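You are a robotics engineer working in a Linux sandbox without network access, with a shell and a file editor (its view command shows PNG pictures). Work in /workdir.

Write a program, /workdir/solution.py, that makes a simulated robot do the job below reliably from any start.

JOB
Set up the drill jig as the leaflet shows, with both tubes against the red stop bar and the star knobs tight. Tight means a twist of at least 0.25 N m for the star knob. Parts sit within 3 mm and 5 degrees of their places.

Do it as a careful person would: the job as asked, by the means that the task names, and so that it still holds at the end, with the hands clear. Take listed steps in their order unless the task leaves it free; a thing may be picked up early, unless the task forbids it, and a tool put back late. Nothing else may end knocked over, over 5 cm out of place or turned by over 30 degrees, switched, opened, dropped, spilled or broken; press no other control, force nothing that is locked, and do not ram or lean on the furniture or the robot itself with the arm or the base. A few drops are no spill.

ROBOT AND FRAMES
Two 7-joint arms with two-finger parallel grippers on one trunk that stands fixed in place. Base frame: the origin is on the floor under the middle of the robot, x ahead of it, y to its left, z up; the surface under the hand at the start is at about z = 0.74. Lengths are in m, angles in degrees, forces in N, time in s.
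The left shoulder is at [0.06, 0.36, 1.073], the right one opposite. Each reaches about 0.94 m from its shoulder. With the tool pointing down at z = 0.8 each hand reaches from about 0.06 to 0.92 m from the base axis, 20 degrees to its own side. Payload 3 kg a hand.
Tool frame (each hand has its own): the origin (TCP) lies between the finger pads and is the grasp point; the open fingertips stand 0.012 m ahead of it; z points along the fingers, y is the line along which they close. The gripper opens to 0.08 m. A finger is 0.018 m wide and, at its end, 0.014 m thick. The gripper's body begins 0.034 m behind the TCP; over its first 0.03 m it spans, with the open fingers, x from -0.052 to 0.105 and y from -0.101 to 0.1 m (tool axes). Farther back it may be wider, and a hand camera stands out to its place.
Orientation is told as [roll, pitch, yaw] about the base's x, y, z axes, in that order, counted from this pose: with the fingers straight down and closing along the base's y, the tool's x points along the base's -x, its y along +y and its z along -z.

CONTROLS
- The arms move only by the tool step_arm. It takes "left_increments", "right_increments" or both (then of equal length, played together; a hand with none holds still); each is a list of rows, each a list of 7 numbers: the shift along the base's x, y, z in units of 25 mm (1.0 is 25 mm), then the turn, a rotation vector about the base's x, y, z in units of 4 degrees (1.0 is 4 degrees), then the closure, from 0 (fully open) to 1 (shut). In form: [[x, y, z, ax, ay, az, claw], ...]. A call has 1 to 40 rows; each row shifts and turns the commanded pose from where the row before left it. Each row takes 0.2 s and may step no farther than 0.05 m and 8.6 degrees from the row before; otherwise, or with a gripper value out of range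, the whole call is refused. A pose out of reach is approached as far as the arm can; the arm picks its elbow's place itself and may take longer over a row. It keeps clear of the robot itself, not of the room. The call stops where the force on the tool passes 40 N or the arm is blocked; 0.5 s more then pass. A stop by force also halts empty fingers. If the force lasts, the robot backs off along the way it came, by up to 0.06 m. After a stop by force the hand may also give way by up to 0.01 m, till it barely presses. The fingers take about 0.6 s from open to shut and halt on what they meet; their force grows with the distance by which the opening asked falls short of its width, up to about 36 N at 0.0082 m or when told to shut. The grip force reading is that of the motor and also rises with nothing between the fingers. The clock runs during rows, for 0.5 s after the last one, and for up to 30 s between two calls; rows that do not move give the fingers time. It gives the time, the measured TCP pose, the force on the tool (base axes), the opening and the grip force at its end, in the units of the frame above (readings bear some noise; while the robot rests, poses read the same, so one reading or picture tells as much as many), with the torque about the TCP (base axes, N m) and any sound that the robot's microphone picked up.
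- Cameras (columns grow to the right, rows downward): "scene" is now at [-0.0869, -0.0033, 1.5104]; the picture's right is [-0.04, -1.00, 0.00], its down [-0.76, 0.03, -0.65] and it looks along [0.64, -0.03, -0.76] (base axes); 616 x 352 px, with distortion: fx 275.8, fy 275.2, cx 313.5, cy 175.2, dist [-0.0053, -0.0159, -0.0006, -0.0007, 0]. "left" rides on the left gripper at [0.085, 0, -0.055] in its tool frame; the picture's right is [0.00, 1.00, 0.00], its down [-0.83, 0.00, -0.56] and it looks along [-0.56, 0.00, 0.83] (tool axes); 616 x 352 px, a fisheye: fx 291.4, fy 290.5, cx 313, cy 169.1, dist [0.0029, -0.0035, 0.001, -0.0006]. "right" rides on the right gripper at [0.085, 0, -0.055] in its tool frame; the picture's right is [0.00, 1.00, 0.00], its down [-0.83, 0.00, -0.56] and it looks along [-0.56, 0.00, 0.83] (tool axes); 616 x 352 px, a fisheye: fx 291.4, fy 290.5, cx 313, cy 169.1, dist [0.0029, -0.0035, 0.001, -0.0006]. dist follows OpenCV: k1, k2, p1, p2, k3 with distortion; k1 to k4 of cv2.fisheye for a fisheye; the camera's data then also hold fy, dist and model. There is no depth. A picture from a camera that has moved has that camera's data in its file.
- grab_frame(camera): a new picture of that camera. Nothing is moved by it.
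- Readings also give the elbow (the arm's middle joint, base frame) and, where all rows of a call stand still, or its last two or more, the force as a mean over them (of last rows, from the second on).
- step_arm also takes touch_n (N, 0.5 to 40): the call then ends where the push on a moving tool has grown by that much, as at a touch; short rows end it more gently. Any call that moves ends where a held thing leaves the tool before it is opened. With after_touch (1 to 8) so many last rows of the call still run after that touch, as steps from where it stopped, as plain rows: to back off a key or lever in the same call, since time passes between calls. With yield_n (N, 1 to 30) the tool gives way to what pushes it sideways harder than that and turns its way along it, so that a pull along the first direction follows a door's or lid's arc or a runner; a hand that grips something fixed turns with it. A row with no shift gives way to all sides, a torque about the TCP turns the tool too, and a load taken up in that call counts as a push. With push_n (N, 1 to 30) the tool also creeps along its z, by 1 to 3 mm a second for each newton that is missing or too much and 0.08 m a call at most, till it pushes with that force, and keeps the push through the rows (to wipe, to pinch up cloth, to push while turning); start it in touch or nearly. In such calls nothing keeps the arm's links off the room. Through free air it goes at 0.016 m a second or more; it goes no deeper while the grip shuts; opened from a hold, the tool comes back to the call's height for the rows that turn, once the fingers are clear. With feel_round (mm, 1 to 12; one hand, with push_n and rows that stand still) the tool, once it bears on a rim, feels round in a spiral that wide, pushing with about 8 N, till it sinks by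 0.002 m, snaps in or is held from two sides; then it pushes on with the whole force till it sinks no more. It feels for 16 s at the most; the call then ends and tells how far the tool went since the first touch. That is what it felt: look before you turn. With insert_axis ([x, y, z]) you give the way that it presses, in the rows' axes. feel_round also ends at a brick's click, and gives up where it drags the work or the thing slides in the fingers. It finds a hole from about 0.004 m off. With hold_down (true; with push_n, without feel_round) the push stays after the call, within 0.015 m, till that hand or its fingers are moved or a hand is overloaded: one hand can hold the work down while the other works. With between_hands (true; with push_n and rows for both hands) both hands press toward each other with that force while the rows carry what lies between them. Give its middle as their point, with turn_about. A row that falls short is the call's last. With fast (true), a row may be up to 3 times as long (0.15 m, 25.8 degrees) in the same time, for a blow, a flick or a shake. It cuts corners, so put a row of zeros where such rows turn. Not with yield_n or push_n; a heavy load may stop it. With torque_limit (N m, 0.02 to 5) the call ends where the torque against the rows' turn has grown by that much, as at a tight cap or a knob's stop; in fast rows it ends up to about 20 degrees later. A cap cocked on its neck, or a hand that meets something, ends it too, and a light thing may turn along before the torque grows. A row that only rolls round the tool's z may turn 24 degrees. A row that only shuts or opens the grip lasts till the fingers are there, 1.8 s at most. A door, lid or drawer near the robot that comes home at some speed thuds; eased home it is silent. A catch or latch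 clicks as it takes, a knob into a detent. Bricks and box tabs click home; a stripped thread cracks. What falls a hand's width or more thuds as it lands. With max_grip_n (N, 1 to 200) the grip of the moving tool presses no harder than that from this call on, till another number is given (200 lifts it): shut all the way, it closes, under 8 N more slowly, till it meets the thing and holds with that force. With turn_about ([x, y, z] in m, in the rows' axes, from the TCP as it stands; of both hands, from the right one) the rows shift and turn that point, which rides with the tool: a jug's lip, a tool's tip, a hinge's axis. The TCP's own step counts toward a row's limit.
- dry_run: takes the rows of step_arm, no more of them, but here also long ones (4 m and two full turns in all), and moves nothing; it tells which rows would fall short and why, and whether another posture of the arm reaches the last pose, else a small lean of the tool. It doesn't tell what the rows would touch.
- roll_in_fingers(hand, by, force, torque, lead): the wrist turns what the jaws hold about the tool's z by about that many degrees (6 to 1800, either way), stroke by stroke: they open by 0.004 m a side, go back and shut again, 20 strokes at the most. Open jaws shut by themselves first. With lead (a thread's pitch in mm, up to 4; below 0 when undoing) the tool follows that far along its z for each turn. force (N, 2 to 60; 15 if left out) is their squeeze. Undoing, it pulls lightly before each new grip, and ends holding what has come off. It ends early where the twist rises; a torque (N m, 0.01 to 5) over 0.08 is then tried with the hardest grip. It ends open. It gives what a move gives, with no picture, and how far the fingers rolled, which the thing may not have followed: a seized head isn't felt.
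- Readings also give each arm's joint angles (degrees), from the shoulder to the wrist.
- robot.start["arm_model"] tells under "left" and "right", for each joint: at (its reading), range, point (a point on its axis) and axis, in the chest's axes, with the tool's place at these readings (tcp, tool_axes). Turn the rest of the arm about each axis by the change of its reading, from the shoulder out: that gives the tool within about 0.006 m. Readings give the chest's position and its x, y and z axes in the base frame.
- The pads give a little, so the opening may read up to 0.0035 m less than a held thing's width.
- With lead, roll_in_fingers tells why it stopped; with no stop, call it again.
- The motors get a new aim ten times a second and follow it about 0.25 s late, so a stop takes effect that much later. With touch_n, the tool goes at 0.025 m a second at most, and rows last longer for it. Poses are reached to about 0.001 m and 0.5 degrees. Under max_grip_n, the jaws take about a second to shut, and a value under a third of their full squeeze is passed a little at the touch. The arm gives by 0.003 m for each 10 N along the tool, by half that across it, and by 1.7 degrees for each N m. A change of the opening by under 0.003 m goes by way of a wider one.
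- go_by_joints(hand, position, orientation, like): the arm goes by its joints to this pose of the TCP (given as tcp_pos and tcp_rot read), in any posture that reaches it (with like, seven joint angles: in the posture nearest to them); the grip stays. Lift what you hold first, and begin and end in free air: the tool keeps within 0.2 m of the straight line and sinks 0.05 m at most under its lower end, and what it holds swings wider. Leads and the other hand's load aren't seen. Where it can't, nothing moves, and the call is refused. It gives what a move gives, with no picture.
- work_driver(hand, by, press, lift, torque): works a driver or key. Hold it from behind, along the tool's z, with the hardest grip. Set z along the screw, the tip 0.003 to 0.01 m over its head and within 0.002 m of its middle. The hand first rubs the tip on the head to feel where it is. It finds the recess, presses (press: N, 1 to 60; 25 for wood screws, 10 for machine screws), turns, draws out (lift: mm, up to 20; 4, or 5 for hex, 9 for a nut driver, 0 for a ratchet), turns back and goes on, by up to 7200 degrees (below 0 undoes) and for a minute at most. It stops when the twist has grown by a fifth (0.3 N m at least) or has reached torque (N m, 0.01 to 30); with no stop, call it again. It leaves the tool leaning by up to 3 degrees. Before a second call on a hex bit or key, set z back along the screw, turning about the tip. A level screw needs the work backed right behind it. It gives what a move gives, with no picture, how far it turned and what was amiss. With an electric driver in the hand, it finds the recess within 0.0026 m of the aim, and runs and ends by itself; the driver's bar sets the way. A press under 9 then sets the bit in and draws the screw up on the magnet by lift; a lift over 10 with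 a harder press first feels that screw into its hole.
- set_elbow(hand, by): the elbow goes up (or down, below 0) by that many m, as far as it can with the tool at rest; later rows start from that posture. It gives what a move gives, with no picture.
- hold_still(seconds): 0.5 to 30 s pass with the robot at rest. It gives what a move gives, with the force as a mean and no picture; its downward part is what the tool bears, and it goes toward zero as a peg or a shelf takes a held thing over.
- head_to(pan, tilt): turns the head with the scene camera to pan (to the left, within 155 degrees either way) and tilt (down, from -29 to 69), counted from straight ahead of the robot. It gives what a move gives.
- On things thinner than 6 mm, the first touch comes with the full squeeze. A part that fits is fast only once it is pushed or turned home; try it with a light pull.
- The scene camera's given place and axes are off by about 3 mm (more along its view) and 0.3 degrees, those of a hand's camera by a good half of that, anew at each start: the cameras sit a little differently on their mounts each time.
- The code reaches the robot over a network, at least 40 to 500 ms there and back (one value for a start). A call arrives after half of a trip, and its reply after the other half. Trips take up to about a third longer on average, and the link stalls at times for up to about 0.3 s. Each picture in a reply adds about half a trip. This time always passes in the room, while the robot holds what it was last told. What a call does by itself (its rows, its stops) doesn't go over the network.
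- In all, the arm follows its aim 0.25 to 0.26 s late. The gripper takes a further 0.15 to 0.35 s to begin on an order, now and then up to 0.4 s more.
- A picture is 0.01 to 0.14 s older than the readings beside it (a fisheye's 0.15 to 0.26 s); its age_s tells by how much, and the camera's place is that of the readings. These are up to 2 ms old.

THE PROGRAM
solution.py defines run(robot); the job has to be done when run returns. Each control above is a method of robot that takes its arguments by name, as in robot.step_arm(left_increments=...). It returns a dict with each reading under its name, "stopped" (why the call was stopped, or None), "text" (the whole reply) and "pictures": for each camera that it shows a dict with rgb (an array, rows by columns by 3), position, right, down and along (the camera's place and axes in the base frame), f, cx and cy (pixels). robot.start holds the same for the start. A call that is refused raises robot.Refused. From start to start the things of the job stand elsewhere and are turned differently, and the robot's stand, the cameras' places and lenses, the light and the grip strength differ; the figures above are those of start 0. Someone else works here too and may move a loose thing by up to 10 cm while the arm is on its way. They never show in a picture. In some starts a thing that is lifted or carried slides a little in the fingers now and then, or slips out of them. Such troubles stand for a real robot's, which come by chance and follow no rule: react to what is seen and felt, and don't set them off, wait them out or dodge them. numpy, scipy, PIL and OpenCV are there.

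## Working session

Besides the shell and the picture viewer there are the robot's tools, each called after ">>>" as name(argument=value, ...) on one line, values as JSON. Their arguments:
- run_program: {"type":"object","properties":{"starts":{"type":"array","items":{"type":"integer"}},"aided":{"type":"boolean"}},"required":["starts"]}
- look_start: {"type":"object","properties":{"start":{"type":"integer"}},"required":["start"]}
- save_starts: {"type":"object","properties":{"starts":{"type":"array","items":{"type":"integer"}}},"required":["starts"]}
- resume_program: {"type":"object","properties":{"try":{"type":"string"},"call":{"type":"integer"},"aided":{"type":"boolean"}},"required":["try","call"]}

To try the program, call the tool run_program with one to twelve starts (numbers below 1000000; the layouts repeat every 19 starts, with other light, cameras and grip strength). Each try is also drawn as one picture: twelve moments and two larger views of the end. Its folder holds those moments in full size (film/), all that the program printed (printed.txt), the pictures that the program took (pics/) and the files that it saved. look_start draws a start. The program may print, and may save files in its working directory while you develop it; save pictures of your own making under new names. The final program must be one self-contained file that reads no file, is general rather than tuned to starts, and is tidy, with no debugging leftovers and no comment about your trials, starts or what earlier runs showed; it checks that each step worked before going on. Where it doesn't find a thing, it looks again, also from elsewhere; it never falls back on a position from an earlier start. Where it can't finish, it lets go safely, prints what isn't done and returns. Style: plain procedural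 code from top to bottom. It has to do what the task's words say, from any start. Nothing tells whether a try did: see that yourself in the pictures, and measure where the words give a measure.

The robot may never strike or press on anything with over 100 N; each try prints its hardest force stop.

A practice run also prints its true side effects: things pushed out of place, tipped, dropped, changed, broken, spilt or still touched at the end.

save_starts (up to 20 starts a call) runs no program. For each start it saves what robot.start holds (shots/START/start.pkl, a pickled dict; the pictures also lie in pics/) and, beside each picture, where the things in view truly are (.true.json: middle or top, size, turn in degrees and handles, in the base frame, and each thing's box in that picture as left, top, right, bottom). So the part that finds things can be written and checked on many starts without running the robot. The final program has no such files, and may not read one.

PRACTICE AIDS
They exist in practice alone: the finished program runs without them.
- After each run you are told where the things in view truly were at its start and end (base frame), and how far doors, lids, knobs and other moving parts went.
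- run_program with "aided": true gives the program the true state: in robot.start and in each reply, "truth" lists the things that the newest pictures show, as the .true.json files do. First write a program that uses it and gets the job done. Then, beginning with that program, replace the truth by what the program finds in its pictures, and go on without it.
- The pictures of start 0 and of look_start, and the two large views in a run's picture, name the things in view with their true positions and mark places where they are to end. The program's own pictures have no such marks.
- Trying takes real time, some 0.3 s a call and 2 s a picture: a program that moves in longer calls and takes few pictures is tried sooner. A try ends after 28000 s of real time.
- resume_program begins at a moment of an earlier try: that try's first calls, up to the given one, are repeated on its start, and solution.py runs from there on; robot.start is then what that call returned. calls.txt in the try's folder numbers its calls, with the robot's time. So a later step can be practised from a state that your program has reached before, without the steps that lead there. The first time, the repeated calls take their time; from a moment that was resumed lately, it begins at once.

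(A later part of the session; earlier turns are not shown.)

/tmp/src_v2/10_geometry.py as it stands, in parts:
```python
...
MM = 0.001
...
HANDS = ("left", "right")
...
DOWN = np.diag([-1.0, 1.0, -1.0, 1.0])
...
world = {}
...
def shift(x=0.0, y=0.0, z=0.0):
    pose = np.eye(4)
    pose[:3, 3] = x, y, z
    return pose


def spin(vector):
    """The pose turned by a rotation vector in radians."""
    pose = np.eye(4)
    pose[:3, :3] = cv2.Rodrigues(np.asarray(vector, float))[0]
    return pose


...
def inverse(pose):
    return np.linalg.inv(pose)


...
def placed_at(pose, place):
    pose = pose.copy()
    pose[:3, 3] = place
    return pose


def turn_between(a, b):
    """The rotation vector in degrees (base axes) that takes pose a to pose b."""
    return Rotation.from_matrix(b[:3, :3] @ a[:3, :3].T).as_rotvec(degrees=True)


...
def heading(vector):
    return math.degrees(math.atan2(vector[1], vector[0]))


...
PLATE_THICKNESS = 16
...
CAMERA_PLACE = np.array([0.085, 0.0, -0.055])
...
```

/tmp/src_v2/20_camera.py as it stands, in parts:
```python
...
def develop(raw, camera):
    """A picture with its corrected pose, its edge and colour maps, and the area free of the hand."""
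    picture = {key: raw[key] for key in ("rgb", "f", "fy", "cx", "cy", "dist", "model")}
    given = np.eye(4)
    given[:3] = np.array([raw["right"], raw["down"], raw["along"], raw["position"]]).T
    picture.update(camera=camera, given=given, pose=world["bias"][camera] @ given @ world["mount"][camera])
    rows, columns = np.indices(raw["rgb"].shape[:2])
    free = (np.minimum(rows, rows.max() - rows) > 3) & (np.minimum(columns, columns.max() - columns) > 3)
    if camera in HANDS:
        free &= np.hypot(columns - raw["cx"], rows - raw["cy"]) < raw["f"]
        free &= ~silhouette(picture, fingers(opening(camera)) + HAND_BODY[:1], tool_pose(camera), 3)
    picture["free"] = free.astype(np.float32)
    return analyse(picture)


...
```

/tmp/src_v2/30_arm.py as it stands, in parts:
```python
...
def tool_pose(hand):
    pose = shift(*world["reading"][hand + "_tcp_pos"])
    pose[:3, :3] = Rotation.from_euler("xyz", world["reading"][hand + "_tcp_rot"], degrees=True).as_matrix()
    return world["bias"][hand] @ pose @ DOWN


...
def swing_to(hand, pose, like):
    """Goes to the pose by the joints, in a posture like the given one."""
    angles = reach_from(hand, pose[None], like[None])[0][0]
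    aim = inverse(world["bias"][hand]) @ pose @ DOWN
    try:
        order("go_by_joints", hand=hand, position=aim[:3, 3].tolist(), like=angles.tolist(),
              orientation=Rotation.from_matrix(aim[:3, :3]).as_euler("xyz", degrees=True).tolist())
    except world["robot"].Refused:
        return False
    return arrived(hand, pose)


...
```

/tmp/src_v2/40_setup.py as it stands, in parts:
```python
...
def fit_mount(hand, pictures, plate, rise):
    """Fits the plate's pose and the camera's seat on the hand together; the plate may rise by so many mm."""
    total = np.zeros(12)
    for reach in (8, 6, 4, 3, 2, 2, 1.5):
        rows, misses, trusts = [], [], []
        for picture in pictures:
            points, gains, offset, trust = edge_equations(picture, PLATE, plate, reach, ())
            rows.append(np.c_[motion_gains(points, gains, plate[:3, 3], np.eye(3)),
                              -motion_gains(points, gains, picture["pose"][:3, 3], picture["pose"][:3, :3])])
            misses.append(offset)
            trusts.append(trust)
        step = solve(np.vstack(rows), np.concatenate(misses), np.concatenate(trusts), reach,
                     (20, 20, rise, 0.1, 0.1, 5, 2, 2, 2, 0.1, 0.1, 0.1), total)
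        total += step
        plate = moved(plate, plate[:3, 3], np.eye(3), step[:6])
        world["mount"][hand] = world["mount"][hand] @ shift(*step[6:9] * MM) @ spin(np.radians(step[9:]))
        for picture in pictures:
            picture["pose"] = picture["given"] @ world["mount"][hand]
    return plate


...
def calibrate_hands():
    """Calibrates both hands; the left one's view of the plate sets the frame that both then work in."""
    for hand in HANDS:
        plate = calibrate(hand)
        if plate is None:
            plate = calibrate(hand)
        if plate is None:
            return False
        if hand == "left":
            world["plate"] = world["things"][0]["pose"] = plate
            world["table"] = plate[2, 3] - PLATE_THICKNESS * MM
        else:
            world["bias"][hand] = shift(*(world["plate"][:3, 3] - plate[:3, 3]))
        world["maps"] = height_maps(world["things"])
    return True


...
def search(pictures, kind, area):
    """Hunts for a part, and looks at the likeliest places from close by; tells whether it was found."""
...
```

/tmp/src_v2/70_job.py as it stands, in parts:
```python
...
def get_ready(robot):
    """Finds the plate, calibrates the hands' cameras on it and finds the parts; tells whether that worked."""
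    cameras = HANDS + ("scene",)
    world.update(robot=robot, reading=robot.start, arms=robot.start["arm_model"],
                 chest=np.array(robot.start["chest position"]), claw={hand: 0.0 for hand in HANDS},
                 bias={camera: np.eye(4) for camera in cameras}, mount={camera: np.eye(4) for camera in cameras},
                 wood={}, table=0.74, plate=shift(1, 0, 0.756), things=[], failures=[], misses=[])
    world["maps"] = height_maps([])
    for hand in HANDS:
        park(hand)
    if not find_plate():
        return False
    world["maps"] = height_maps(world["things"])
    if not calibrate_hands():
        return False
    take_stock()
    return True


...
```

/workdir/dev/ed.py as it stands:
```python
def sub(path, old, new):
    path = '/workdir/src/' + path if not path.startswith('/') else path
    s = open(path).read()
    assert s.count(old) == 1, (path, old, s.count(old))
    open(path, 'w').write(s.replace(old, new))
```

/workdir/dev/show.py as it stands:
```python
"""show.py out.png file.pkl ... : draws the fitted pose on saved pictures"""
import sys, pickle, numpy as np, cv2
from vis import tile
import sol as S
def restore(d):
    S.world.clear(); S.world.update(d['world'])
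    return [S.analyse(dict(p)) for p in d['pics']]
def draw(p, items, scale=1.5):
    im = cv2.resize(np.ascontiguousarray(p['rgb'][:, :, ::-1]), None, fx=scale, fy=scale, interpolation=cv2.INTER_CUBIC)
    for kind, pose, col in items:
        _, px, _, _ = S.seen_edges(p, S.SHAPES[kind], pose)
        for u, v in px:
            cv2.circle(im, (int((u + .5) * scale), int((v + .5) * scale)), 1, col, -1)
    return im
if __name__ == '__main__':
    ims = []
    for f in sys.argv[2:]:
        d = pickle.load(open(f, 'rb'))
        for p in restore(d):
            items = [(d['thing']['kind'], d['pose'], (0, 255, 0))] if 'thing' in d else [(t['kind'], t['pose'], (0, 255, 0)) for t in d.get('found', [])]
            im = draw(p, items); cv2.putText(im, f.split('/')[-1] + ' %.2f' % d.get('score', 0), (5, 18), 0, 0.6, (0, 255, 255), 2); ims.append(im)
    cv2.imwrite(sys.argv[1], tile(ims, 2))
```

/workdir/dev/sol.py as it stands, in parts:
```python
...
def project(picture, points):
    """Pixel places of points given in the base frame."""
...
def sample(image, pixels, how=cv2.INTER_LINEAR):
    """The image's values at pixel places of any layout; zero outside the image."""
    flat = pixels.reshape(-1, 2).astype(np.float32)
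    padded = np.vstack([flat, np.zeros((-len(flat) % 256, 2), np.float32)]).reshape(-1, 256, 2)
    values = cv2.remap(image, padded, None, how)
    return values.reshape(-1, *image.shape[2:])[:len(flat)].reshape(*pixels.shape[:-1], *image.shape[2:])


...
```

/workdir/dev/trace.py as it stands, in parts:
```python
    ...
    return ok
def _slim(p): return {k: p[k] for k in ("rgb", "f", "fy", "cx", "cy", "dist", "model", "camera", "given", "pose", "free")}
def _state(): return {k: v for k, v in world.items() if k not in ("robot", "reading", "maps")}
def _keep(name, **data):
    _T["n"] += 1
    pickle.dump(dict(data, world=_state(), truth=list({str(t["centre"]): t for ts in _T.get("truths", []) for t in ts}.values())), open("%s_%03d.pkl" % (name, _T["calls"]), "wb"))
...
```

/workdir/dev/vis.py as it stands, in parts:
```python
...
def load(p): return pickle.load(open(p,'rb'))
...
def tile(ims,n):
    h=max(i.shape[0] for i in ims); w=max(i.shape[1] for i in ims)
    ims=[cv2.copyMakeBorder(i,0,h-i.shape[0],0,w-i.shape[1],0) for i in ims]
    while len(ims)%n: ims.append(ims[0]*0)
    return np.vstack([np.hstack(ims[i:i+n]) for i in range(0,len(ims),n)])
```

```bash
cd /workdir/dev && python3 - <<'EOF'
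from ed import sub
sub('20_camera.py', '''    picture.update(camera=camera, given=given, pose=world["bias"][camera] @ given @ world["mount"][camera])
''', '''    # The tool's pose is read more exactly than the place of the camera that rides on it.
    carrier = tool_pose(camera) if camera in HANDS else given
    mount = world["mount"].setdefault(camera, inverse(carrier) @ given)
    picture.update(camera=camera, carrier=carrier, pose=carrier @ mount)
''')
sub('30_arm.py', 'return world["bias"][hand] @ pose @ DOWN', 'return pose @ DOWN')
sub('30_arm.py', 'aim = inverse(world["bias"][hand]) @ pose @ DOWN', 'aim = pose @ DOWN')
sub('40_setup.py', 'picture["given"] @ world["mount"][hand]', 'picture["carrier"] @ world["mount"][hand]')
sub('40_setup.py', '''    """Calibrates both hands; the left one's view of the plate sets the frame that both then work in."""
    for hand in HANDS:
''', '''    """Calibrates both hands' cameras, and takes the plate to lie midway between where they see it."""
    for hand, share in zip(HANDS, (1, 0.5)):
''')
sub('40_setup.py', '''        if hand == "left":
            world["plate"] = world["things"][0]["pose"] = plate
            world["table"] = plate[2, 3] - PLATE_THICKNESS * MM
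        else:
            world["bias"][hand] = shift(*(world["plate"][:3, 3] - plate[:3, 3]))
''', '''        before = world["plate"]
        plate = placed_at(spin(share * np.radians(turn_between(before, plate))) @ before,
                          before[:3, 3] + share * (plate - before)[:3, 3])
        world["plate"] = world["things"][0]["pose"] = plate
        world["table"] = plate[2, 3] - PLATE_THICKNESS * MM
''')
sub('70_job.py', '''    cameras = HANDS + ("scene",)
''', '')
sub('70_job.py', '''                 bias={camera: np.eye(4) for camera in cameras}, mount={camera: np.eye(4) for camera in cameras},
                 wood={}, table''', '''                 mount={}, wood={}, table''')
sub('40_setup.py', '(20, 20, rise, 0.1, 0.1, 5, 2, 2, 2, 0.1, 0.1, 0.1)', '(20, 20, rise, 0.1, 0.1, 5, 3, 3, 3, 0.2, 0.2, 0.2)')
sub('/workdir/dev/trace.py', '"camera", "given", "pose", "free")}', '"camera", "carrier", "pose", "free")}')
EOF
cat > /tmp/calonly.py <<'EOF'

_fm = fit_mount
def fit_mount(hand, pictures, plate, rise):
    if rise: _keep("cal_" + hand, pics=[_slim(p) for p in pictures], plate=plate, hand=hand)
    plate = _fm(hand, pictures, plate, rise)
    true = np.array([round((plate[0,3]-0.02)/0.05)*0.05+0.02, round(plate[1,3]/0.05)*0.05, 0.756])
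    if not rise: print(hand, "err", np.round((plate[:3, 3] - true) * 1000, 2), "yaw %.2f" % heading(plate[:3, 0]), "mount", np.round((world["mount"][hand][:3, 3] - CAMERA_PLACE) * 1000, 1))
    return plate
def take_stock(): pass
def run(robot): get_ready(robot)
EOF
cd /workdir && dev/build.sh dev/trace.py /tmp/calonly.py
```

```text
(no output)
```

>>> run_program(starts=[62,67,68,71,72,75], aided=true)

```text
start 62: the program ran to its end; ended at 111 s after 49 calls; force stops 0; side effects: none; picture: runs/025_start62/film.png
truly, at the start (base frame, m): tube saddle middle [0.539, 0.316, 0.755], turned -82.0 degrees; tube saddle middle [0.637, 0.396, 0.755], turned -68.0 degrees; tube saddle middle [0.54, 0.43, 0.755], turned -167.0 degrees; tube saddle middle [0.419, 0.213, 0.755], turned 51.0 degrees; stop bar middle [0.739, 0.281, 0.762], turned 152.0 degrees; undrilled tube middle [0.64, -0.2, 0.77], turned -90.0 degrees; undrilled tube middle [0.826, -0.328, 0.753], turned 30.0 degrees; clamp strap middle [0.606, 0.575, 0.748], turned -102.0 degrees; drill bush middle [0.433, -0.115, 0.751], turned -127.0 degrees; drill bush middle [0.431, -0.072, 0.751], turned 180.0 degrees; clamp strap middle [0.423, 0.451, 0.748], turned 158.0 degrees; drill bush middle [0.459, 0.118, 0.751], turned 144.0 degrees; drill bush middle [0.779, -0.124, 0.751], turned -66.0 degrees; star knob middle [0.508, -0.114, 0.763], turned 133.0 degrees; star knob middle [0.486, -0.294, 0.758], turned 61.0 degrees; supply carton middle [0.975, -0.36, 0.79], turned -94.0 degrees
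truly, at the end (base frame, m): tube saddle middle [0.539, 0.316, 0.755], turned -82.0 degrees; tube saddle middle [0.637, 0.396, 0.755], turned -68.0 degrees; tube saddle middle [0.54, 0.43, 0.755], turned -167.0 degrees; tube saddle middle [0.419, 0.213, 0.755], turned 51.0 degrees; stop bar middle [0.739, 0.281, 0.762], turned 152.0 degrees; undrilled tube middle [0.64, -0.2, 0.77], turned -90.0 degrees; undrilled tube middle [0.826, -0.328, 0.753], turned 30.0 degrees; clamp strap middle [0.606, 0.575, 0.748], turned -102.0 degrees; drill bush middle [0.433, -0.115, 0.751], turned -127.0 degrees; drill bush middle [0.431, -0.072, 0.751], turned 180.0 degrees; clamp strap middle [0.423, 0.451, 0.748], turned 158.0 degrees; drill bush middle [0.459, 0.118, 0.751], turned 144.0 degrees; drill bush middle [0.779, -0.124, 0.751], turned -66.0 degrees; star knob middle [0.508, -0.114, 0.763], turned 133.0 degrees; star knob middle [0.486, -0.294, 0.758], turned 61.0 degrees; leaflet middle [0.906, 0.181, 0.873], turned -85.0 degrees
left err [0.05 0.05 0.2 ] yaw 0.08 mount [-0.2 -0.5 -1.4]
right err [ 0.04 -0.14 -0.  ] yaw -0.05 mount [-1.7 -0.2 -0.1]

start 67: the program ran to its end; ended at 97 s after 49 calls; force stops 0; side effects: none; picture: runs/025_start67/film.png
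truly, at the start (base frame, m): tube saddle middle [0.708, 0.383, 0.755], turned 160.0 degrees; tube saddle middle [0.43, 0.024, 0.755], turned 99.0 degrees; tube saddle middle [0.485, 0.321, 0.755], turned -179.0 degrees; tube saddle middle [0.431, 0.121, 0.755], turned -81.0 degrees; stop bar middle [0.636, 0.202, 0.762], turned -91.0 degrees; undrilled tube middle [0.59, -0.3, 0.77], turned -90.0 degrees; undrilled tube middle [0.65, -0.3, 0.77], turned -90.0 degrees; clamp strap middle [0.697, 0.113, 0.748], turned 42.0 degrees; drill bush middle [0.463, -0.209, 0.756], turned 93.0 degrees; drill bush middle [0.362, -0.321, 0.751], turned -5.0 degrees; clamp strap middle [0.492, 0.203, 0.748], turned -119.0 degrees; drill bush middle [0.392, -0.125, 0.751], turned -41.0 degrees; drill bush middle [0.446, -0.104, 0.751], turned 5.0 degrees; star knob middle [0.387, -0.197, 0.758], turned -169.0 degrees; star knob middle [0.392, -0.392, 0.758], turned -116.0 degrees
truly, at the end (base frame, m): tube saddle middle [0.708, 0.383, 0.755], turned 160.0 degrees; tube saddle middle [0.43, 0.024, 0.755], turned 99.0 degrees; tube saddle middle [0.485, 0.321, 0.755], turned -179.0 degrees; tube saddle middle [0.431, 0.121, 0.755], turned -81.0 degrees; stop bar middle [0.636, 0.202, 0.762], turned -91.0 degrees; undrilled tube middle [0.59, -0.3, 0.77], turned -90.0 degrees; undrilled tube middle [0.65, -0.3, 0.77], turned -90.0 degrees; clamp strap middle [0.697, 0.113, 0.748], turned 42.0 degrees; drill bush middle [0.463, -0.209, 0.756], turned 93.0 degrees; drill bush middle [0.362, -0.321, 0.751], turned -5.0 degrees; clamp strap middle [0.492, 0.203, 0.748], turned -119.0 degrees; drill bush middle [0.392, -0.125, 0.751], turned -41.0 degrees; drill bush middle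 [0.446, -0.104, 0.751], turned 5.0 degrees; star knob middle [0.387, -0.197, 0.758], turned -169.0 degrees; star knob middle [0.392, -0.392, 0.758], turned -116.0 degrees; leaflet middle [0.875, -0.084, 0.873], turned -94.0 degrees
left err [-0.01  0.21  0.1 ] yaw 0.08 mount [-0.6 -1.5  1.6]
right err [-0.    0.09  0.1 ] yaw -0.09 mount [ 0.2  0.5 -1.8]

start 68: the program ran to its end; ended at 90 s after 49 calls; force stops 0; side effects: none; picture: runs/025_start68/film.png
truly, at the start (base frame, m): tube saddle middle [0.558, 0.358, 0.755], turned 94.0 degrees; tube saddle middle [0.44, 0.117, 0.755], turned 57.0 degrees; tube saddle middle [0.777, 0.51, 0.755], turned 55.0 degrees; tube saddle middle [0.604, 0.239, 0.755], turned 106.0 degrees; stop bar middle [0.755, 0.154, 0.762], turned 16.0 degrees; undrilled tube middle [0.515, -0.197, 0.757], turned 92.0 degrees; undrilled tube middle [0.7, -0.25, 0.77], turned -90.0 degrees; clamp strap middle [0.452, 0.279, 0.748], turned 9.0 degrees; drill bush middle [0.49, 0.179, 0.751], turned 176.0 degrees; drill bush middle [0.606, -0.392, 0.751], turned 0.0 degrees; clamp strap middle [0.568, 0.54, 0.748], turned -136.0 degrees; drill bush middle [0.468, -0.052, 0.751], turned -144.0 degrees; drill bush middle [0.425, -0.041, 0.751], turned 9.0 degrees; star knob middle [0.398, -0.16, 0.758], turned 66.0 degrees; star knob middle [0.462, -0.256, 0.758], turned -140.0 degrees
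truly, at the end (base frame, m): tube saddle middle [0.558, 0.358, 0.755], turned 94.0 degrees; tube saddle middle [0.44, 0.117, 0.755], turned 57.0 degrees; tube saddle middle [0.777, 0.51, 0.755], turned 55.0 degrees; tube saddle middle [0.604, 0.239, 0.755], turned 106.0 degrees; stop bar middle [0.755, 0.154, 0.762], turned 16.0 degrees; undrilled tube middle [0.515, -0.197, 0.757], turned 92.0 degrees; undrilled tube middle [0.7, -0.25, 0.77], turned -90.0 degrees; clamp strap middle [0.452, 0.279, 0.748], turned 9.0 degrees; drill bush middle [0.49, 0.179, 0.751], turned 176.0 degrees; drill bush middle [0.606, -0.392, 0.751], turned 0.0 degrees; clamp strap middle [0.568, 0.54, 0.748], turned -136.0 degrees; drill bush middle [0.468, -0.052, 0.751], turned -144.0 degrees; drill bush middle [0.425, -0.041, 0.751], turned 9.0 degrees; star knob middle [0.398, -0.16, 0.758], turned 66.0 degrees; star knob middle [0.462, -0.256, 0.758], turned -140.0 degrees; leaflet middle [0.933, -0.014, 0.873], turned -94.0 degrees
left err [-0.16  0.14  0.  ] yaw -0.16 mount [ 0.3 -0.1 -0.2]
right err [-0.05  0.3   0.1 ] yaw -0.04 mount [-0.4 -0.3 -3.8]

start 71: the program ran to its end; ended at 96 s after 49 calls; force stops 0; side effects: none; picture: runs/025_start71/film.png
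truly, at the start (base frame, m): tube saddle middle [0.635, 0.324, 0.755], turned -37.0 degrees; tube saddle middle [0.56, 0.385, 0.755], turned -10.0 degrees; tube saddle middle [0.592, 0.58, 0.755], turned 57.0 degrees; tube saddle middle [0.653, 0.411, 0.755], turned -14.0 degrees; stop bar middle [0.774, 0.107, 0.762], turned 20.0 degrees; undrilled tube middle [0.64, -0.2, 0.77], turned -90.0 degrees; undrilled tube middle [0.783, -0.231, 0.755], turned 126.0 degrees; clamp strap middle [0.47, 0.197, 0.748], turned -114.0 degrees; drill bush middle [0.418, 0.058, 0.751], turned 5.0 degrees; drill bush middle [0.684, -0.055, 0.751], turned 73.0 degrees; clamp strap middle [0.558, 0.47, 0.748], turned 74.0 degrees; drill bush middle [0.47, 0.117, 0.751], turned 179.0 degrees; drill bush middle [0.512, -0.03, 0.749], turned 89.0 degrees; star knob middle [0.448, -0.076, 0.758], turned -106.0 degrees; star knob middle [0.466, -0.214, 0.758], turned -175.0 degrees
truly, at the end (base frame, m): tube saddle middle [0.635, 0.324, 0.755], turned -37.0 degrees; tube saddle middle [0.56, 0.385, 0.755], turned -10.0 degrees; tube saddle middle [0.592, 0.58, 0.755], turned 57.0 degrees; tube saddle middle [0.653, 0.411, 0.755], turned -14.0 degrees; stop bar middle [0.774, 0.107, 0.762], turned 20.0 degrees; undrilled tube middle [0.64, -0.2, 0.77], turned -90.0 degrees; undrilled tube middle [0.783, -0.231, 0.755], turned 126.0 degrees; clamp strap middle [0.47, 0.197, 0.748], turned -114.0 degrees; drill bush middle [0.418, 0.058, 0.751], turned 5.0 degrees; drill bush middle [0.684, -0.055, 0.751], turned 73.0 degrees; clamp strap middle [0.558, 0.47, 0.748], turned 74.0 degrees; drill bush middle [0.47, 0.117, 0.751], turned 179.0 degrees; drill bush middle [0.512,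 -0.03, 0.749], turned 89.0 degrees; star knob middle [0.448, -0.076, 0.758], turned -106.0 degrees; star knob middle [0.466, -0.214, 0.758], turned -175.0 degrees; leaflet middle [0.934, 0.155, 0.873], turned -88.0 degrees
left err [-0.13  0.19  0.2 ] yaw -0.17 mount [ 0.8 -0.7 -1.9]
right err [-0.21  0.14  0.1 ] yaw -0.05 mount [ 1.3  0.4 -1.3]

start 72: the program ran to its end; ended at 96 s after 49 calls; force stops 0; side effects: none; picture: runs/025_start72/film.png
truly, at the start (base frame, m): tube saddle middle [0.75, 0.374, 0.755], turned 26.0 degrees; tube saddle middle [0.428, 0.373, 0.755], turned -52.0 degrees; tube saddle middle [0.755, 0.19, 0.755], turned -16.0 degrees; tube saddle middle [0.526, 0.216, 0.755], turned 159.0 degrees; stop bar middle [0.657, 0.278, 0.762], turned 79.0 degrees; undrilled tube middle [0.64, -0.25, 0.77], turned -90.0 degrees; undrilled tube middle [0.766, -0.314, 0.752], turned 44.0 degrees; clamp strap middle [0.556, 0.352, 0.748], turned -117.0 degrees; drill bush middle [0.439, 0.136, 0.751], turned -178.0 degrees; drill bush middle [0.783, -0.157, 0.751], turned 18.0 degrees; clamp strap middle [0.531, 0.532, 0.748], turned -126.0 degrees; drill bush middle [0.777, -0.051, 0.751], turned -79.0 degrees; drill bush middle [0.512, -0.088, 0.749], turned 93.0 degrees; star knob middle [0.499, -0.2, 0.763], turned -90.0 degrees; star knob middle [0.494, -0.381, 0.758], turned -140.0 degrees
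truly, at the end (base frame, m): tube saddle middle [0.75, 0.374, 0.755], turned 26.0 degrees; tube saddle middle [0.428, 0.373, 0.755], turned -52.0 degrees; tube saddle middle [0.755, 0.19, 0.755], turned -16.0 degrees; tube saddle middle [0.526, 0.216, 0.755], turned 159.0 degrees; stop bar middle [0.657, 0.278, 0.762], turned 79.0 degrees; undrilled tube middle [0.64, -0.25, 0.77], turned -90.0 degrees; undrilled tube middle [0.766, -0.314, 0.752], turned 44.0 degrees; clamp strap middle [0.556, 0.352, 0.748], turned -117.0 degrees; drill bush middle [0.439, 0.136, 0.751], turned -178.0 degrees; drill bush middle [0.783, -0.157, 0.751], turned 18.0 degrees; clamp strap middle [0.531, 0.532, 0.748], turned -126.0 degrees; drill bush middle [0.777, -0.051, 0.751], turned -79.0 degrees; drill bush middle [0.512, -0.088, 0.749], turned 93.0 degrees; star knob middle [0.499, -0.2, 0.763], turned -90.0 degrees; star knob middle [0.494, -0.381, 0.758], turned -140.0 degrees; leaflet middle [0.917, 0.06, 0.873], turned -89.0 degrees
left err [-0.06  0.29  0.3 ] yaw -0.19 mount [ 0.9  2.8 -1.5]
right err [-0.02  0.41 -0.1 ] yaw 0.12 mount [-1.2 -0.7  0.6]

start 75: the program ran to its end; ended at 93 s after 49 calls; force stops 0; side effects: none; picture: runs/025_start75/film.png
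truly, at the start (base frame, m): tube saddle middle [0.464, 0.105, 0.755], turned -150.0 degrees; tube saddle middle [0.509, 0.459, 0.755], turned -12.0 degrees; tube saddle middle [0.437, 0.281, 0.755], turned -76.0 degrees; tube saddle middle [0.471, 0.194, 0.755], turned 113.0 degrees; stop bar middle [0.756, 0.18, 0.762], turned 155.0 degrees; undrilled tube middle [0.64, -0.25, 0.77], turned -90.0 degrees; undrilled tube middle [0.7, -0.25, 0.77], turned -90.0 degrees; clamp strap middle [0.639, 0.496, 0.748], turned 106.0 degrees; drill bush middle [0.526, -0.144, 0.751], turned -12.0 degrees; drill bush middle [0.575, -0.132, 0.751], turned -35.0 degrees; clamp strap middle [0.6, 0.35, 0.748], turned -75.0 degrees; drill bush middle [0.757, -0.197, 0.751], turned -171.0 degrees; drill bush middle [0.41, -0.201, 0.751], turned -121.0 degrees; star knob middle [0.499, -0.2, 0.763], turned -90.0 degrees; star knob middle [0.535, -0.384, 0.758], turned -31.0 degrees
truly, at the end (base frame, m): tube saddle middle [0.464, 0.105, 0.755], turned -150.0 degrees; tube saddle middle [0.509, 0.459, 0.755], turned -12.0 degrees; tube saddle middle [0.437, 0.281, 0.755], turned -76.0 degrees; tube saddle middle [0.471, 0.194, 0.755], turned 113.0 degrees; stop bar middle [0.756, 0.18, 0.762], turned 155.0 degrees; undrilled tube middle [0.64, -0.25, 0.77], turned -90.0 degrees; undrilled tube middle [0.7, -0.25, 0.77], turned -90.0 degrees; clamp strap middle [0.639, 0.496, 0.748], turned 106.0 degrees; drill bush middle [0.526, -0.144, 0.751], turned -12.0 degrees; drill bush middle [0.575, -0.132, 0.751], turned -35.0 degrees; clamp strap middle [0.6, 0.35, 0.748], turned -75.0 degrees; drill bush middle [0.757, -0.197, 0.751], turned -171.0 degrees; drill bush middle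 [0.41, -0.201, 0.751], turned -121.0 degrees; star knob middle [0.499, -0.2, 0.763], turned -90.0 degrees; star knob middle [0.535, -0.384, 0.758], turned -31.0 degrees; leaflet middle [0.937, -0.036, 0.873], turned -86.0 degrees
left err [-0.02  0.09  0.1 ] yaw 0.04 mount [ 2.4 -0.7 -1.6]
right err [ 0.09  0.45 -0.2 ] yaw 0.03 mount [ 1.6  0.1 -0.7]
```

```bash
cd /workdir/dev && cat > t36.py <<'EOF'
import sys, glob, pickle, numpy as np, re
for run in [r for a in sys.argv[1:] for r in sorted(glob.glob(a))]:
    fs = sorted(glob.glob(run + '/refit_*.pkl'), key=lambda f: int(re.search(r'(\d+)\.pkl', f)[1]))
    seen = {}
    for f in fs[-3:]:
        d = pickle.load(open(f, 'rb')); plate = d['world']['plate']
        true = np.array([round((plate[0,3]-0.02)/0.05)*0.05+0.02, round(plate[1,3]/0.05)*0.05, 0.756])
        for t in d['truth']:
            c = np.round((np.array(t['centre']) - true) * 1000).astype(int)
            if abs(c[0]) < 60 and abs(c[1]) < 130 and t['name'].split()[-1] in ('bar', 'saddle', 'strap', 'tube'): seen[(t['name'].split()[-1], round(c[0] / 20), round(c[1] / 20))] = '%s%s t%s' % (t['name'].split()[-1][:3], c.tolist(), t['tilt'] if 'tube' not in t['name'] else '')
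    print(run.split('/')[-1], ' '.join(v.replace(' ', '') for k, v in sorted(seen.items())))
EOF
python3 t36.py '../runs/024_*'; python3 - <<'EOF'
import pickle,glob
d=pickle.load(open('/workdir/runs/024_start67/refit_495.pkl','rb'))
for t in d['truth'][:40]:
    if 'bar' in t['name'] or 'tube' in t['name'] and 'saddle' not in t['name']: print(t)
EOF
grep -A3 "push_to_bar\|touch_n': 7" /workdir/runs/024_start67/log.txt | cut -c1-200 | head -12; grep -B3 -A12 "do_step ((tube, 34" /workdir/runs/024_start67/log.txt | cut -c1-200 | tail -8;  grep "touch_n': 5.*STOP" /workdir/runs/024_start67/log.txt | cut -c1-200
```

```text
024_start58 bar[0,110,23]t3 sad[-34,-80,15]t sad[-34,80,15]t sad[34,-80,15]t sad[34,80,15]t str[0,-42,50]t0 str[1,42,50]t0 tub[-34,1,34]t tub[34,2,34]t
024_start62 bar[0,110,23]t4 sad[-34,-80,15]t sad[-34,80,15]t sad[34,-80,15]t sad[34,80,15]t str[1,-43,51]t0 str[1,42,51]t0 tub[-34,2,35]t tub[34,2,34]t
024_start64 bar[0,110,23]t4 sad[-34,-80,15]t sad[-34,80,15]t sad[34,-80,15]t sad[34,80,15]t str[1,-42,50]t0 str[1,42,50]t0 tub[-34,2,34]t tub[34,2,34]t
024_start66 bar[0,110,23]t5 sad[-34,-80,15]t sad[-34,80,15]t sad[34,-80,15]t sad[34,80,15]t str[0,-42,50]t0 str[0,42,50]t0 tub[-34,2,34]t tub[34,2,34]t
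024_start67 bar[0,110,23]t3 sad[-34,-80,15]t sad[-34,80,15]t sad[34,-80,15]t sad[34,80,15]t str[1,-42,50]t0 str[0,42,50]t0 tub[-34,2,34]t tub[34,2,34]t
024_start68 bar[0,109,23]t0 sad[-34,-80,15]t sad[-34,80,15]t sad[34,-80,15]t sad[34,80,15]t str[0,-41,50]t0 str[0,43,50]t0 tub[-34,1,34]t tub[34,1,34]t
024_start70 bar[0,110,23]t4 sad[-34,-80,15]t sad[-34,80,15]t sad[34,-80,15]t sad[34,80,15]t str[1,-42,50]t0 str[0,42,50]t0 tub[-34,2,34]t tub[34,1,34]t
024_start71 bar[0,110,23]t4 sad[-34,-80,15]t sad[-34,80,15]t sad[34,-80,15]t sad[34,80,15]t str[0,-42,51]t0 str[0,42,51]t0 tub[-34,2,35]t tub[34,2,34]t
024_start72 bar[0,110,23]t4 sad[-34,-80,15]t sad[-34,80,15]t sad[34,-80,15]t sad[34,80,15]t str[0,-41,51]t0 str[0,43,51]t0 tub[-34,2,35]t tub[34,2,34]t
024_start73 bar[0,110,23]t6 sad[-34,-80,15]t sad[-34,80,15]t sad[34,-80,15]t sad[34,80,15]t str[0,-42,51]t0 str[-1,42,51]t0 tub[-34,2,34]t tub[34,2,34]t
024_start74 bar[0,110,23]t4 sad[-34,-80,15]t sad[-34,80,15]t sad[34,-80,15]t sad[34,80,15]t str[1,-42,50]t0 str[1,42,50]t0 tub[-34,2,34]t tub[34,1,34]t
024_start75 bar[0,110,23]t5 sad[-34,-80,15]t sad[-34,80,15]t sad[34,-80,15]t sad[34,81,15]t str[0,-42,50]t0 str[0,43,50]t0 tub[-34,2,34]t tub[34,2,34]t
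{'name': 'stop bar', 'centre': [0.57, 0.11, 0.779], 'size': [0.016, 0.125, 0.045], 'yaw': 90.0, 'tilt': 3, 'foot_top_z': [0.756, 0.802]}
{'name': 'undrilled tube', 'centre': [0.536, 0.002, 0.79], 'size': [0.2, 0.025, 0.025], 'yaw': -90.0, 'tilt': 11, 'foot_top_z': [0.775, 0.805]}
{'name': 'undrilled tube', 'centre': [0.604, 0.002, 0.79], 'size': [0.2, 0.025, 0.025], 'yaw': -90.0, 'tilt': 11, 'foot_top_z': [0.775, 0.805]}
  [265 503s] step_arm {'touch_n': 7} RP[33.5, -107.8, 38.3][0, 0, 90] F[1.0, -0.3, -0.8] op0.0 g29 STOP stopped in row 29 (right hand): touch 
 [266 504s] push_to_bar  -> True 
[266 504s] do_step  -> True 
[266 504s] do_step ((tube, -34, 1, 34.2, 0))
 [266 504s] plan  -> (0.00307, tube:looseP[588.6, -298.7, 771.6][0, 0, 0], {right c0.0 w25/45 P[588.6, -298.7, 776.1][0, 0, 90]}, {right c0.0 w25/32 P[534.7, 2.2, 794.9][0, 0, 90]}, True) 
--
  [301 572s] step_arm {'touch_n': 7} RP[-34.6, -107.5, 38.6][0, 0, 90] F[0.8, -0.7, 0.6] op0.2 g27 STOP stopped in row 28 (right hand): touch 
 [302 573s] push_to_bar  -> True 
[302 573s] do_step  -> True 
[302 573s] do_step ((strap, 0, 42, 42.7, 90))
 [302 573s] plan  -> (0.00202, strap:looseP[490.8, 204.5, 740.2][0, 0, 61], {left c0.0 w26/46 P[490.8, 204.5, 755.2][0, 0, -29]}, {left c0.0 w26/33 P[568.6, 43.2, 814.0][0, 0, 0]}, True) 
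  [245 462s] pick_up  -> P[-0.3, 0.0, 4.5][-180, 0, -90] 
   [246 462s] TRUE in hand tube [ 0.6 -2.1  1. ] tilt 1 yaw -90.0 op24.3
   [248 470s] carry  -> True 
   [249 470s] TRUE in hand tube [-0.  -2.4  1.3] tilt 10 yaw -90.0 op24.3
   [252 474s] step_arm {'touch_n': 3} RP[34.1, -3.8, 43.4][0, 0, 90] F[-0.4, -0.2, -1.9] op24.2 g37 STOP stopped in row 4 (right hand): touch 
   [253 476s] step_arm {'touch_n': 5} RP[34.7, 1.1, 43.3][0, 0, 90] F[-0.3, -2.0, -2.6] op24.2 g37 STOP stopped in row 8 (right hand): touch 
  [253 476s] put_in_place  -> True 
  [257 481s] refit tube 1 moved [-0.4  3.1  0. ] [ 0.  0. -0.] score 0.85 P[602.3, 5.4, 790.4][0, 0, 0]
   [253 476s] step_arm {'touch_n': 5} RP[34.7, 1.1, 43.3][0, 0, 90] F[-0.3, -2.0, -2.6] op24.2 g37 STOP stopped in row 8 (right hand): touch 
   [291 547s] step_arm {'touch_n': 5} RP[-34.6, -3.1, 40.5][0, 0, 90] F[0.8, 0.8, -2.7] op24.3 g38 STOP stopped in row 4 (right hand): touch 
```

```bash
cd /workdir && python3 - <<'EOF'
import re, glob, numpy as np
n = 0
for f in sorted(glob.glob('runs/024_*/log.txt') + glob.glob('runs/018_*/log.txt')):
    L = open(f).read().split('\n'); prev = None
    for i, l in enumerate(L):
        m = re.search(r'TRUE in hand (.*) \[(.*)\] tilt (\d+) yaw (\S+) op(\S+)', l)
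        if 'pick_up' in l: prev = None
        if m:
            v = np.array(m[2].split(), float); cur = (v, int(m[3]), float(m[5]))
            if prev is not None:
                n += 1
                if np.abs(v - prev[0]).max() > 2.9 or (abs(cur[1] - prev[1]) > 3 and m[1] != 'tube') : print(f[5:16], m[1], prev, '->', cur, '|', [x.strip()[-60:] for x in L[i+1:i+6] if 'put_in_place' in x or 'set_down' in x][:1])
            prev = cur
print(n, 'carries')
EOF
cd dev; cat > t37.py <<'EOF'
import pickle, glob, numpy as np, cv2
import sol as S
from show import restore
from vis import tile
ims = []
for run in ('024_start73', '024_start67', '024_start58'):
    d = pickle.load(open(sorted(glob.glob('../runs/%s/survey_*.pkl' % run))[0], 'rb')); pics = restore(d)
    pl = S.world['plate'][:3, 3]
    xs = np.arange(0.35, -0.40, -0.002); ys = np.arange(0.72, -0.72, -0.002)
    plane = np.stack(np.broadcast_arrays(pl[0] + xs[:, None], pl[1] + ys, 0.74), -1)
    tot = 0; W = 1e-9
    for p in pics:
        px = S.project(p, plane); w = (S.sample(p['free'], px) > .99) / np.sum((plane - p['pose'][:3, 3]) ** 2, -1) ** 6
        tot = tot + w[..., None] * S.sample(p['rgb'], px); W = W + w
    im = np.ascontiguousarray((tot / W[..., None]).astype(np.uint8)[:, :, ::-1])
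    for x in (-0.25, -0.3): cv2.line(im, (0, int((0.35 - x) / .002)), (720, int((0.35 - x) / .002)), (0, 255, 0), 1)
    for y in (-0.595, 0.595): cv2.line(im, (int((0.72 - y) / .002), 0), (int((0.72 - y) / .002), 375), (0, 255, 0), 1)
    ims.append(im)
cv2.imwrite('../my/edge.png', tile(ims, 2))
EOF
OMP_NUM_THREADS=1 python3 t37.py
```

```text
018_start23 brass bush (array([-1.2,  1.6,  0.9]), 90, 16.9) -> (array([ 0.6, -0.2,  1.6]), 0, 16.9) | ['[402 764s] put_in_place  -> True']
018_start23 brass bush (array([0.6, 1.1, 0.4]), 90, 16.6) -> (array([-0.1, -0.6,  1.9]), 0, 16.3) | ['[455 873s] put_in_place  -> True']
018_start27 black bush (array([ 1.9, -0.4, -0.5]), 0, 17.2) -> (array([-2. , -2. , -0.2]), 0, 17.2) | ['[420 784s] put_in_place  -> True']
018_start27 brass bush (array([ 1.2,  0.5, -0.2]), 0, 18.2) -> (array([-3. , -1.1,  0.2]), 0, 18.2) | ['[480 894s] put_in_place  -> True']
018_start31 saddle (array([-1.2, -1.3,  0.2]), 0, 23.9) -> (array([ 2.1,  0.8, -0.3]), 0, 23.9) | ['[187 344s] put_in_place  -> True']
018_start31 strap (array([-0.9, -0.3, -0. ]), 0, 25.9) -> (array([ 2.1,  1.3, -0.2]), 0, 25.9) | ['[326 605s] put_in_place  -> True']
018_start31 strap (array([-1.5,  0.5,  0.1]), 0, 25.7) -> (array([2. , 0.4, 0.2]), 0, 25.7) | ['[370 696s] put_in_place  -> True']
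018_start31 black bush (array([ 1.2, -1.4,  1.7]), 90, 16.5) -> (array([-0.6, -0.5,  2.4]), 1, 16.5) | ['[425 792s] put_in_place  -> True']
018_start31 brass bush (array([-3.1, -1.3,  1.2]), 180, 10.8) -> (array([-2.6,  0.7,  0. ]), 105, 10.8) | ['  -> {right c5.3 w12/19 P[407.5, -117.5, 756.5][0, 45, 120]}']
018_start31 brass bush (array([ 1.8, -0.9,  1. ]), 90, 16.5) -> (array([-0.4, -1.4,  2. ]), 1, 16.5) | ['[511 943s] put_in_place  -> True']
018_start31 star knob (array([-1.3, -1.3, -0.4]), 0, 35.0) -> (array([ 1.6, -0.1,  0.1]), 0, 35.0) | ['[557 1190s] put_in_place  -> True']
018_start41 stop bar (array([ 1.1, -0.2, -0.5]), 1, 15.7) -> (array([ 0.4, -0.2,  5.3]), 0, 15.8) | ['[259 443s] put_in_place  -> True']
018_start41 black bush (array([-1.3,  0.3, -0.4]), 0, 18.0) -> (array([ 3.2, -1.6,  0.4]), 0, 18.0) | ['[464 818s] put_in_place  -> True']
018_start41 brass bush (array([-0.8,  1.3,  0.2]), 0, 17.9) -> (array([ 1.3, -1.7, -0.4]), 0, 17.9) | ['[508 887s] put_in_place  -> True']
018_start41 brass bush (array([-0.8,  0.2, -0.6]), 0, 17.1) -> (array([ 2.9, -1.4,  0. ]), 0, 17.1) | ['[547 952s] put_in_place  -> True']
018_start41 star knob (array([-1.3,  0.6,  0.6]), 0, 36.2) -> (array([ 1.9, -1.8, -0.4]), 0, 36.2) | ['[630 1280s] put_in_place  -> True']
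018_start41 star knob (array([-1.5, -1.7,  0.4]), 3, 35.7) -> (array([ 1.6,  0.7, -0.8]), 3, 35.7) | ['  -> {right c1.7 w35/42 P[661.9, -201.5, 775.0][0, -30, 45]}']
024_start66 black bush (array([-0.5,  1.3, -0.1]), 0, 18.0) -> (array([ 1.1, -1.7,  0.5]), 0, 18.0) | ['[484 1033s] put_in_place  -> True']
024_start67 black bush (array([ 0.1,  1.6, -0.4]), 0, 17.5) -> (array([-1.9, -2.1, -0.5]), 1, 17.5) | ['[405 763s] put_in_place  -> True']
024_start67 brass bush (array([-2.3,  1. , -0.3]), 0, 17.9) -> (array([-1.3, -2.4,  0.4]), 0, 17.9) | ['[458 855s] put_in_place  -> True']
024_start67 star knob (array([ 0.9,  1.3, -0.4]), 0, 35.3) -> (array([-1.8, -1.8, -0.3]), 0, 35.3) | ['[524 1354s] put_in_place  -> True']
024_start68 stop bar (array([-0.9, -0.2, -1.1]), 0, 15.7) -> (array([-0.5, -0.4,  5.3]), 1, 15.8) | ['[226 409s] put_in_place  -> False']
024_start68 tube (array([-1. ,  1.9,  1.7]), 124, 24.5) -> (array([-0.6, -2.2,  0.8]), 115, 24.5) | ['[375 684s] put_in_place  -> True']
024_start68 black bush (array([-1. ,  2.2, -0.1]), 0, 17.1) -> (array([1.8, 1.3, 2.9]), 0, 16.7) | ['[508 922s] put_in_place  -> False']
024_start68 black bush (array([-1.8,  1.6,  0.2]), 0, 17.9) -> (array([ 1.6,  1.3, -0.7]), 1, 17.9) | ['[541 985s] put_in_place  -> True']
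024_start68 star knob (array([-2.8,  0.7, -0.4]), 0, 34.8) -> (array([0.8, 0.9, 0.5]), 1, 34.8) | ['[665 1529s] put_in_place  -> True']
024_start70 stop bar (array([ 0.4, -0.2,  1.2]), 0, 15.7) -> (array([0.3, 0.6, 4.8]), 0, 15.6) | ['[279 535s] put_in_place  -> False']
024_start70 brass bush (array([0.2, 1.4, 0.6]), 90, 16.9) -> (array([-0.8,  1.4,  1.7]), 1, 16.8) | ['[630 1163s] put_in_place  -> True']
024_start70 brass bush (array([-0.7,  1.9,  0.6]), 90, 16.9) -> (array([-0.2,  1. , -0.3]), 0, 16.9) | ['[698 1302s] put_in_place  -> True']
024_start71 brass bush (array([-2.2,  0.1,  0.6]), 90, 17.0) -> (array([-1.6,  0.4,  0.9]), 2, 17.0) | ['[546 961s] put_in_place  -> True']
024_start73 saddle (array([-0.5, -1.5, -0. ]), 0, 23.6) -> (array([ 1. ,  1.9, -0.3]), 0, 23.6) | ['[181 351s] put_in_place  -> True']
024_start73 tube (array([-2.3,  0.2,  2.4]), 0, 24.5) -> (array([ 1.1, -0.5,  1.9]), 0, 24.5) | ['[251 489s] put_in_place  -> True']
024_start73 brass bush (array([ 0.3,  1.9, -1.5]), 0, 17.8) -> (array([-2. , -1.3,  1.1]), 0, 17.0) | ['[438 872s] put_in_place  -> True']
024_start74 black bush (array([-0.7,  0.8, -0.7]), 0, 17.8) -> (array([ 0.7, -2.1,  0. ]), 0, 17.8) | ['[452 866s] put_in_place  -> True']
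024_start74 star knob (array([ 0.7,  0.5, -0.6]), 0, 34.6) -> (array([-2.6,  0.7, -0.4]), 0, 34.6) | ['[588 1304s] put_in_place  -> True']
024_start74 star knob (array([1.4, 0.6, 0.5]), 0, 34.8) -> (array([-2.1,  0.2,  0.1]), 0, 34.8) | ['[634 1571s] put_in_place  -> True']
024_start75 black bush (array([ 1.2,  0. , -0.9]), 180, 10.6) -> (array([ 1.1,  0.2, -0.5]), 105, 10.6) | ['own  -> {left c5.2 w12/19 P[478.7, 222.5, 756.5][0, 45, 60]}']
024_start75 black bush (array([-0.4, -0. ,  0.2]), 90, 16.2) -> (array([-0.9, -0.3,  0.4]), 1, 16.2) | ['[532 991s] put_in_place  -> True']
024_start75 star knob (array([-0.9, -2.5, -1.3]), 0, 34.8) -> (array([ 1.6,  0.9, -0.8]), 0, 34.8) | ['[639 1359s] put_in_place  -> True']
264 carries
```

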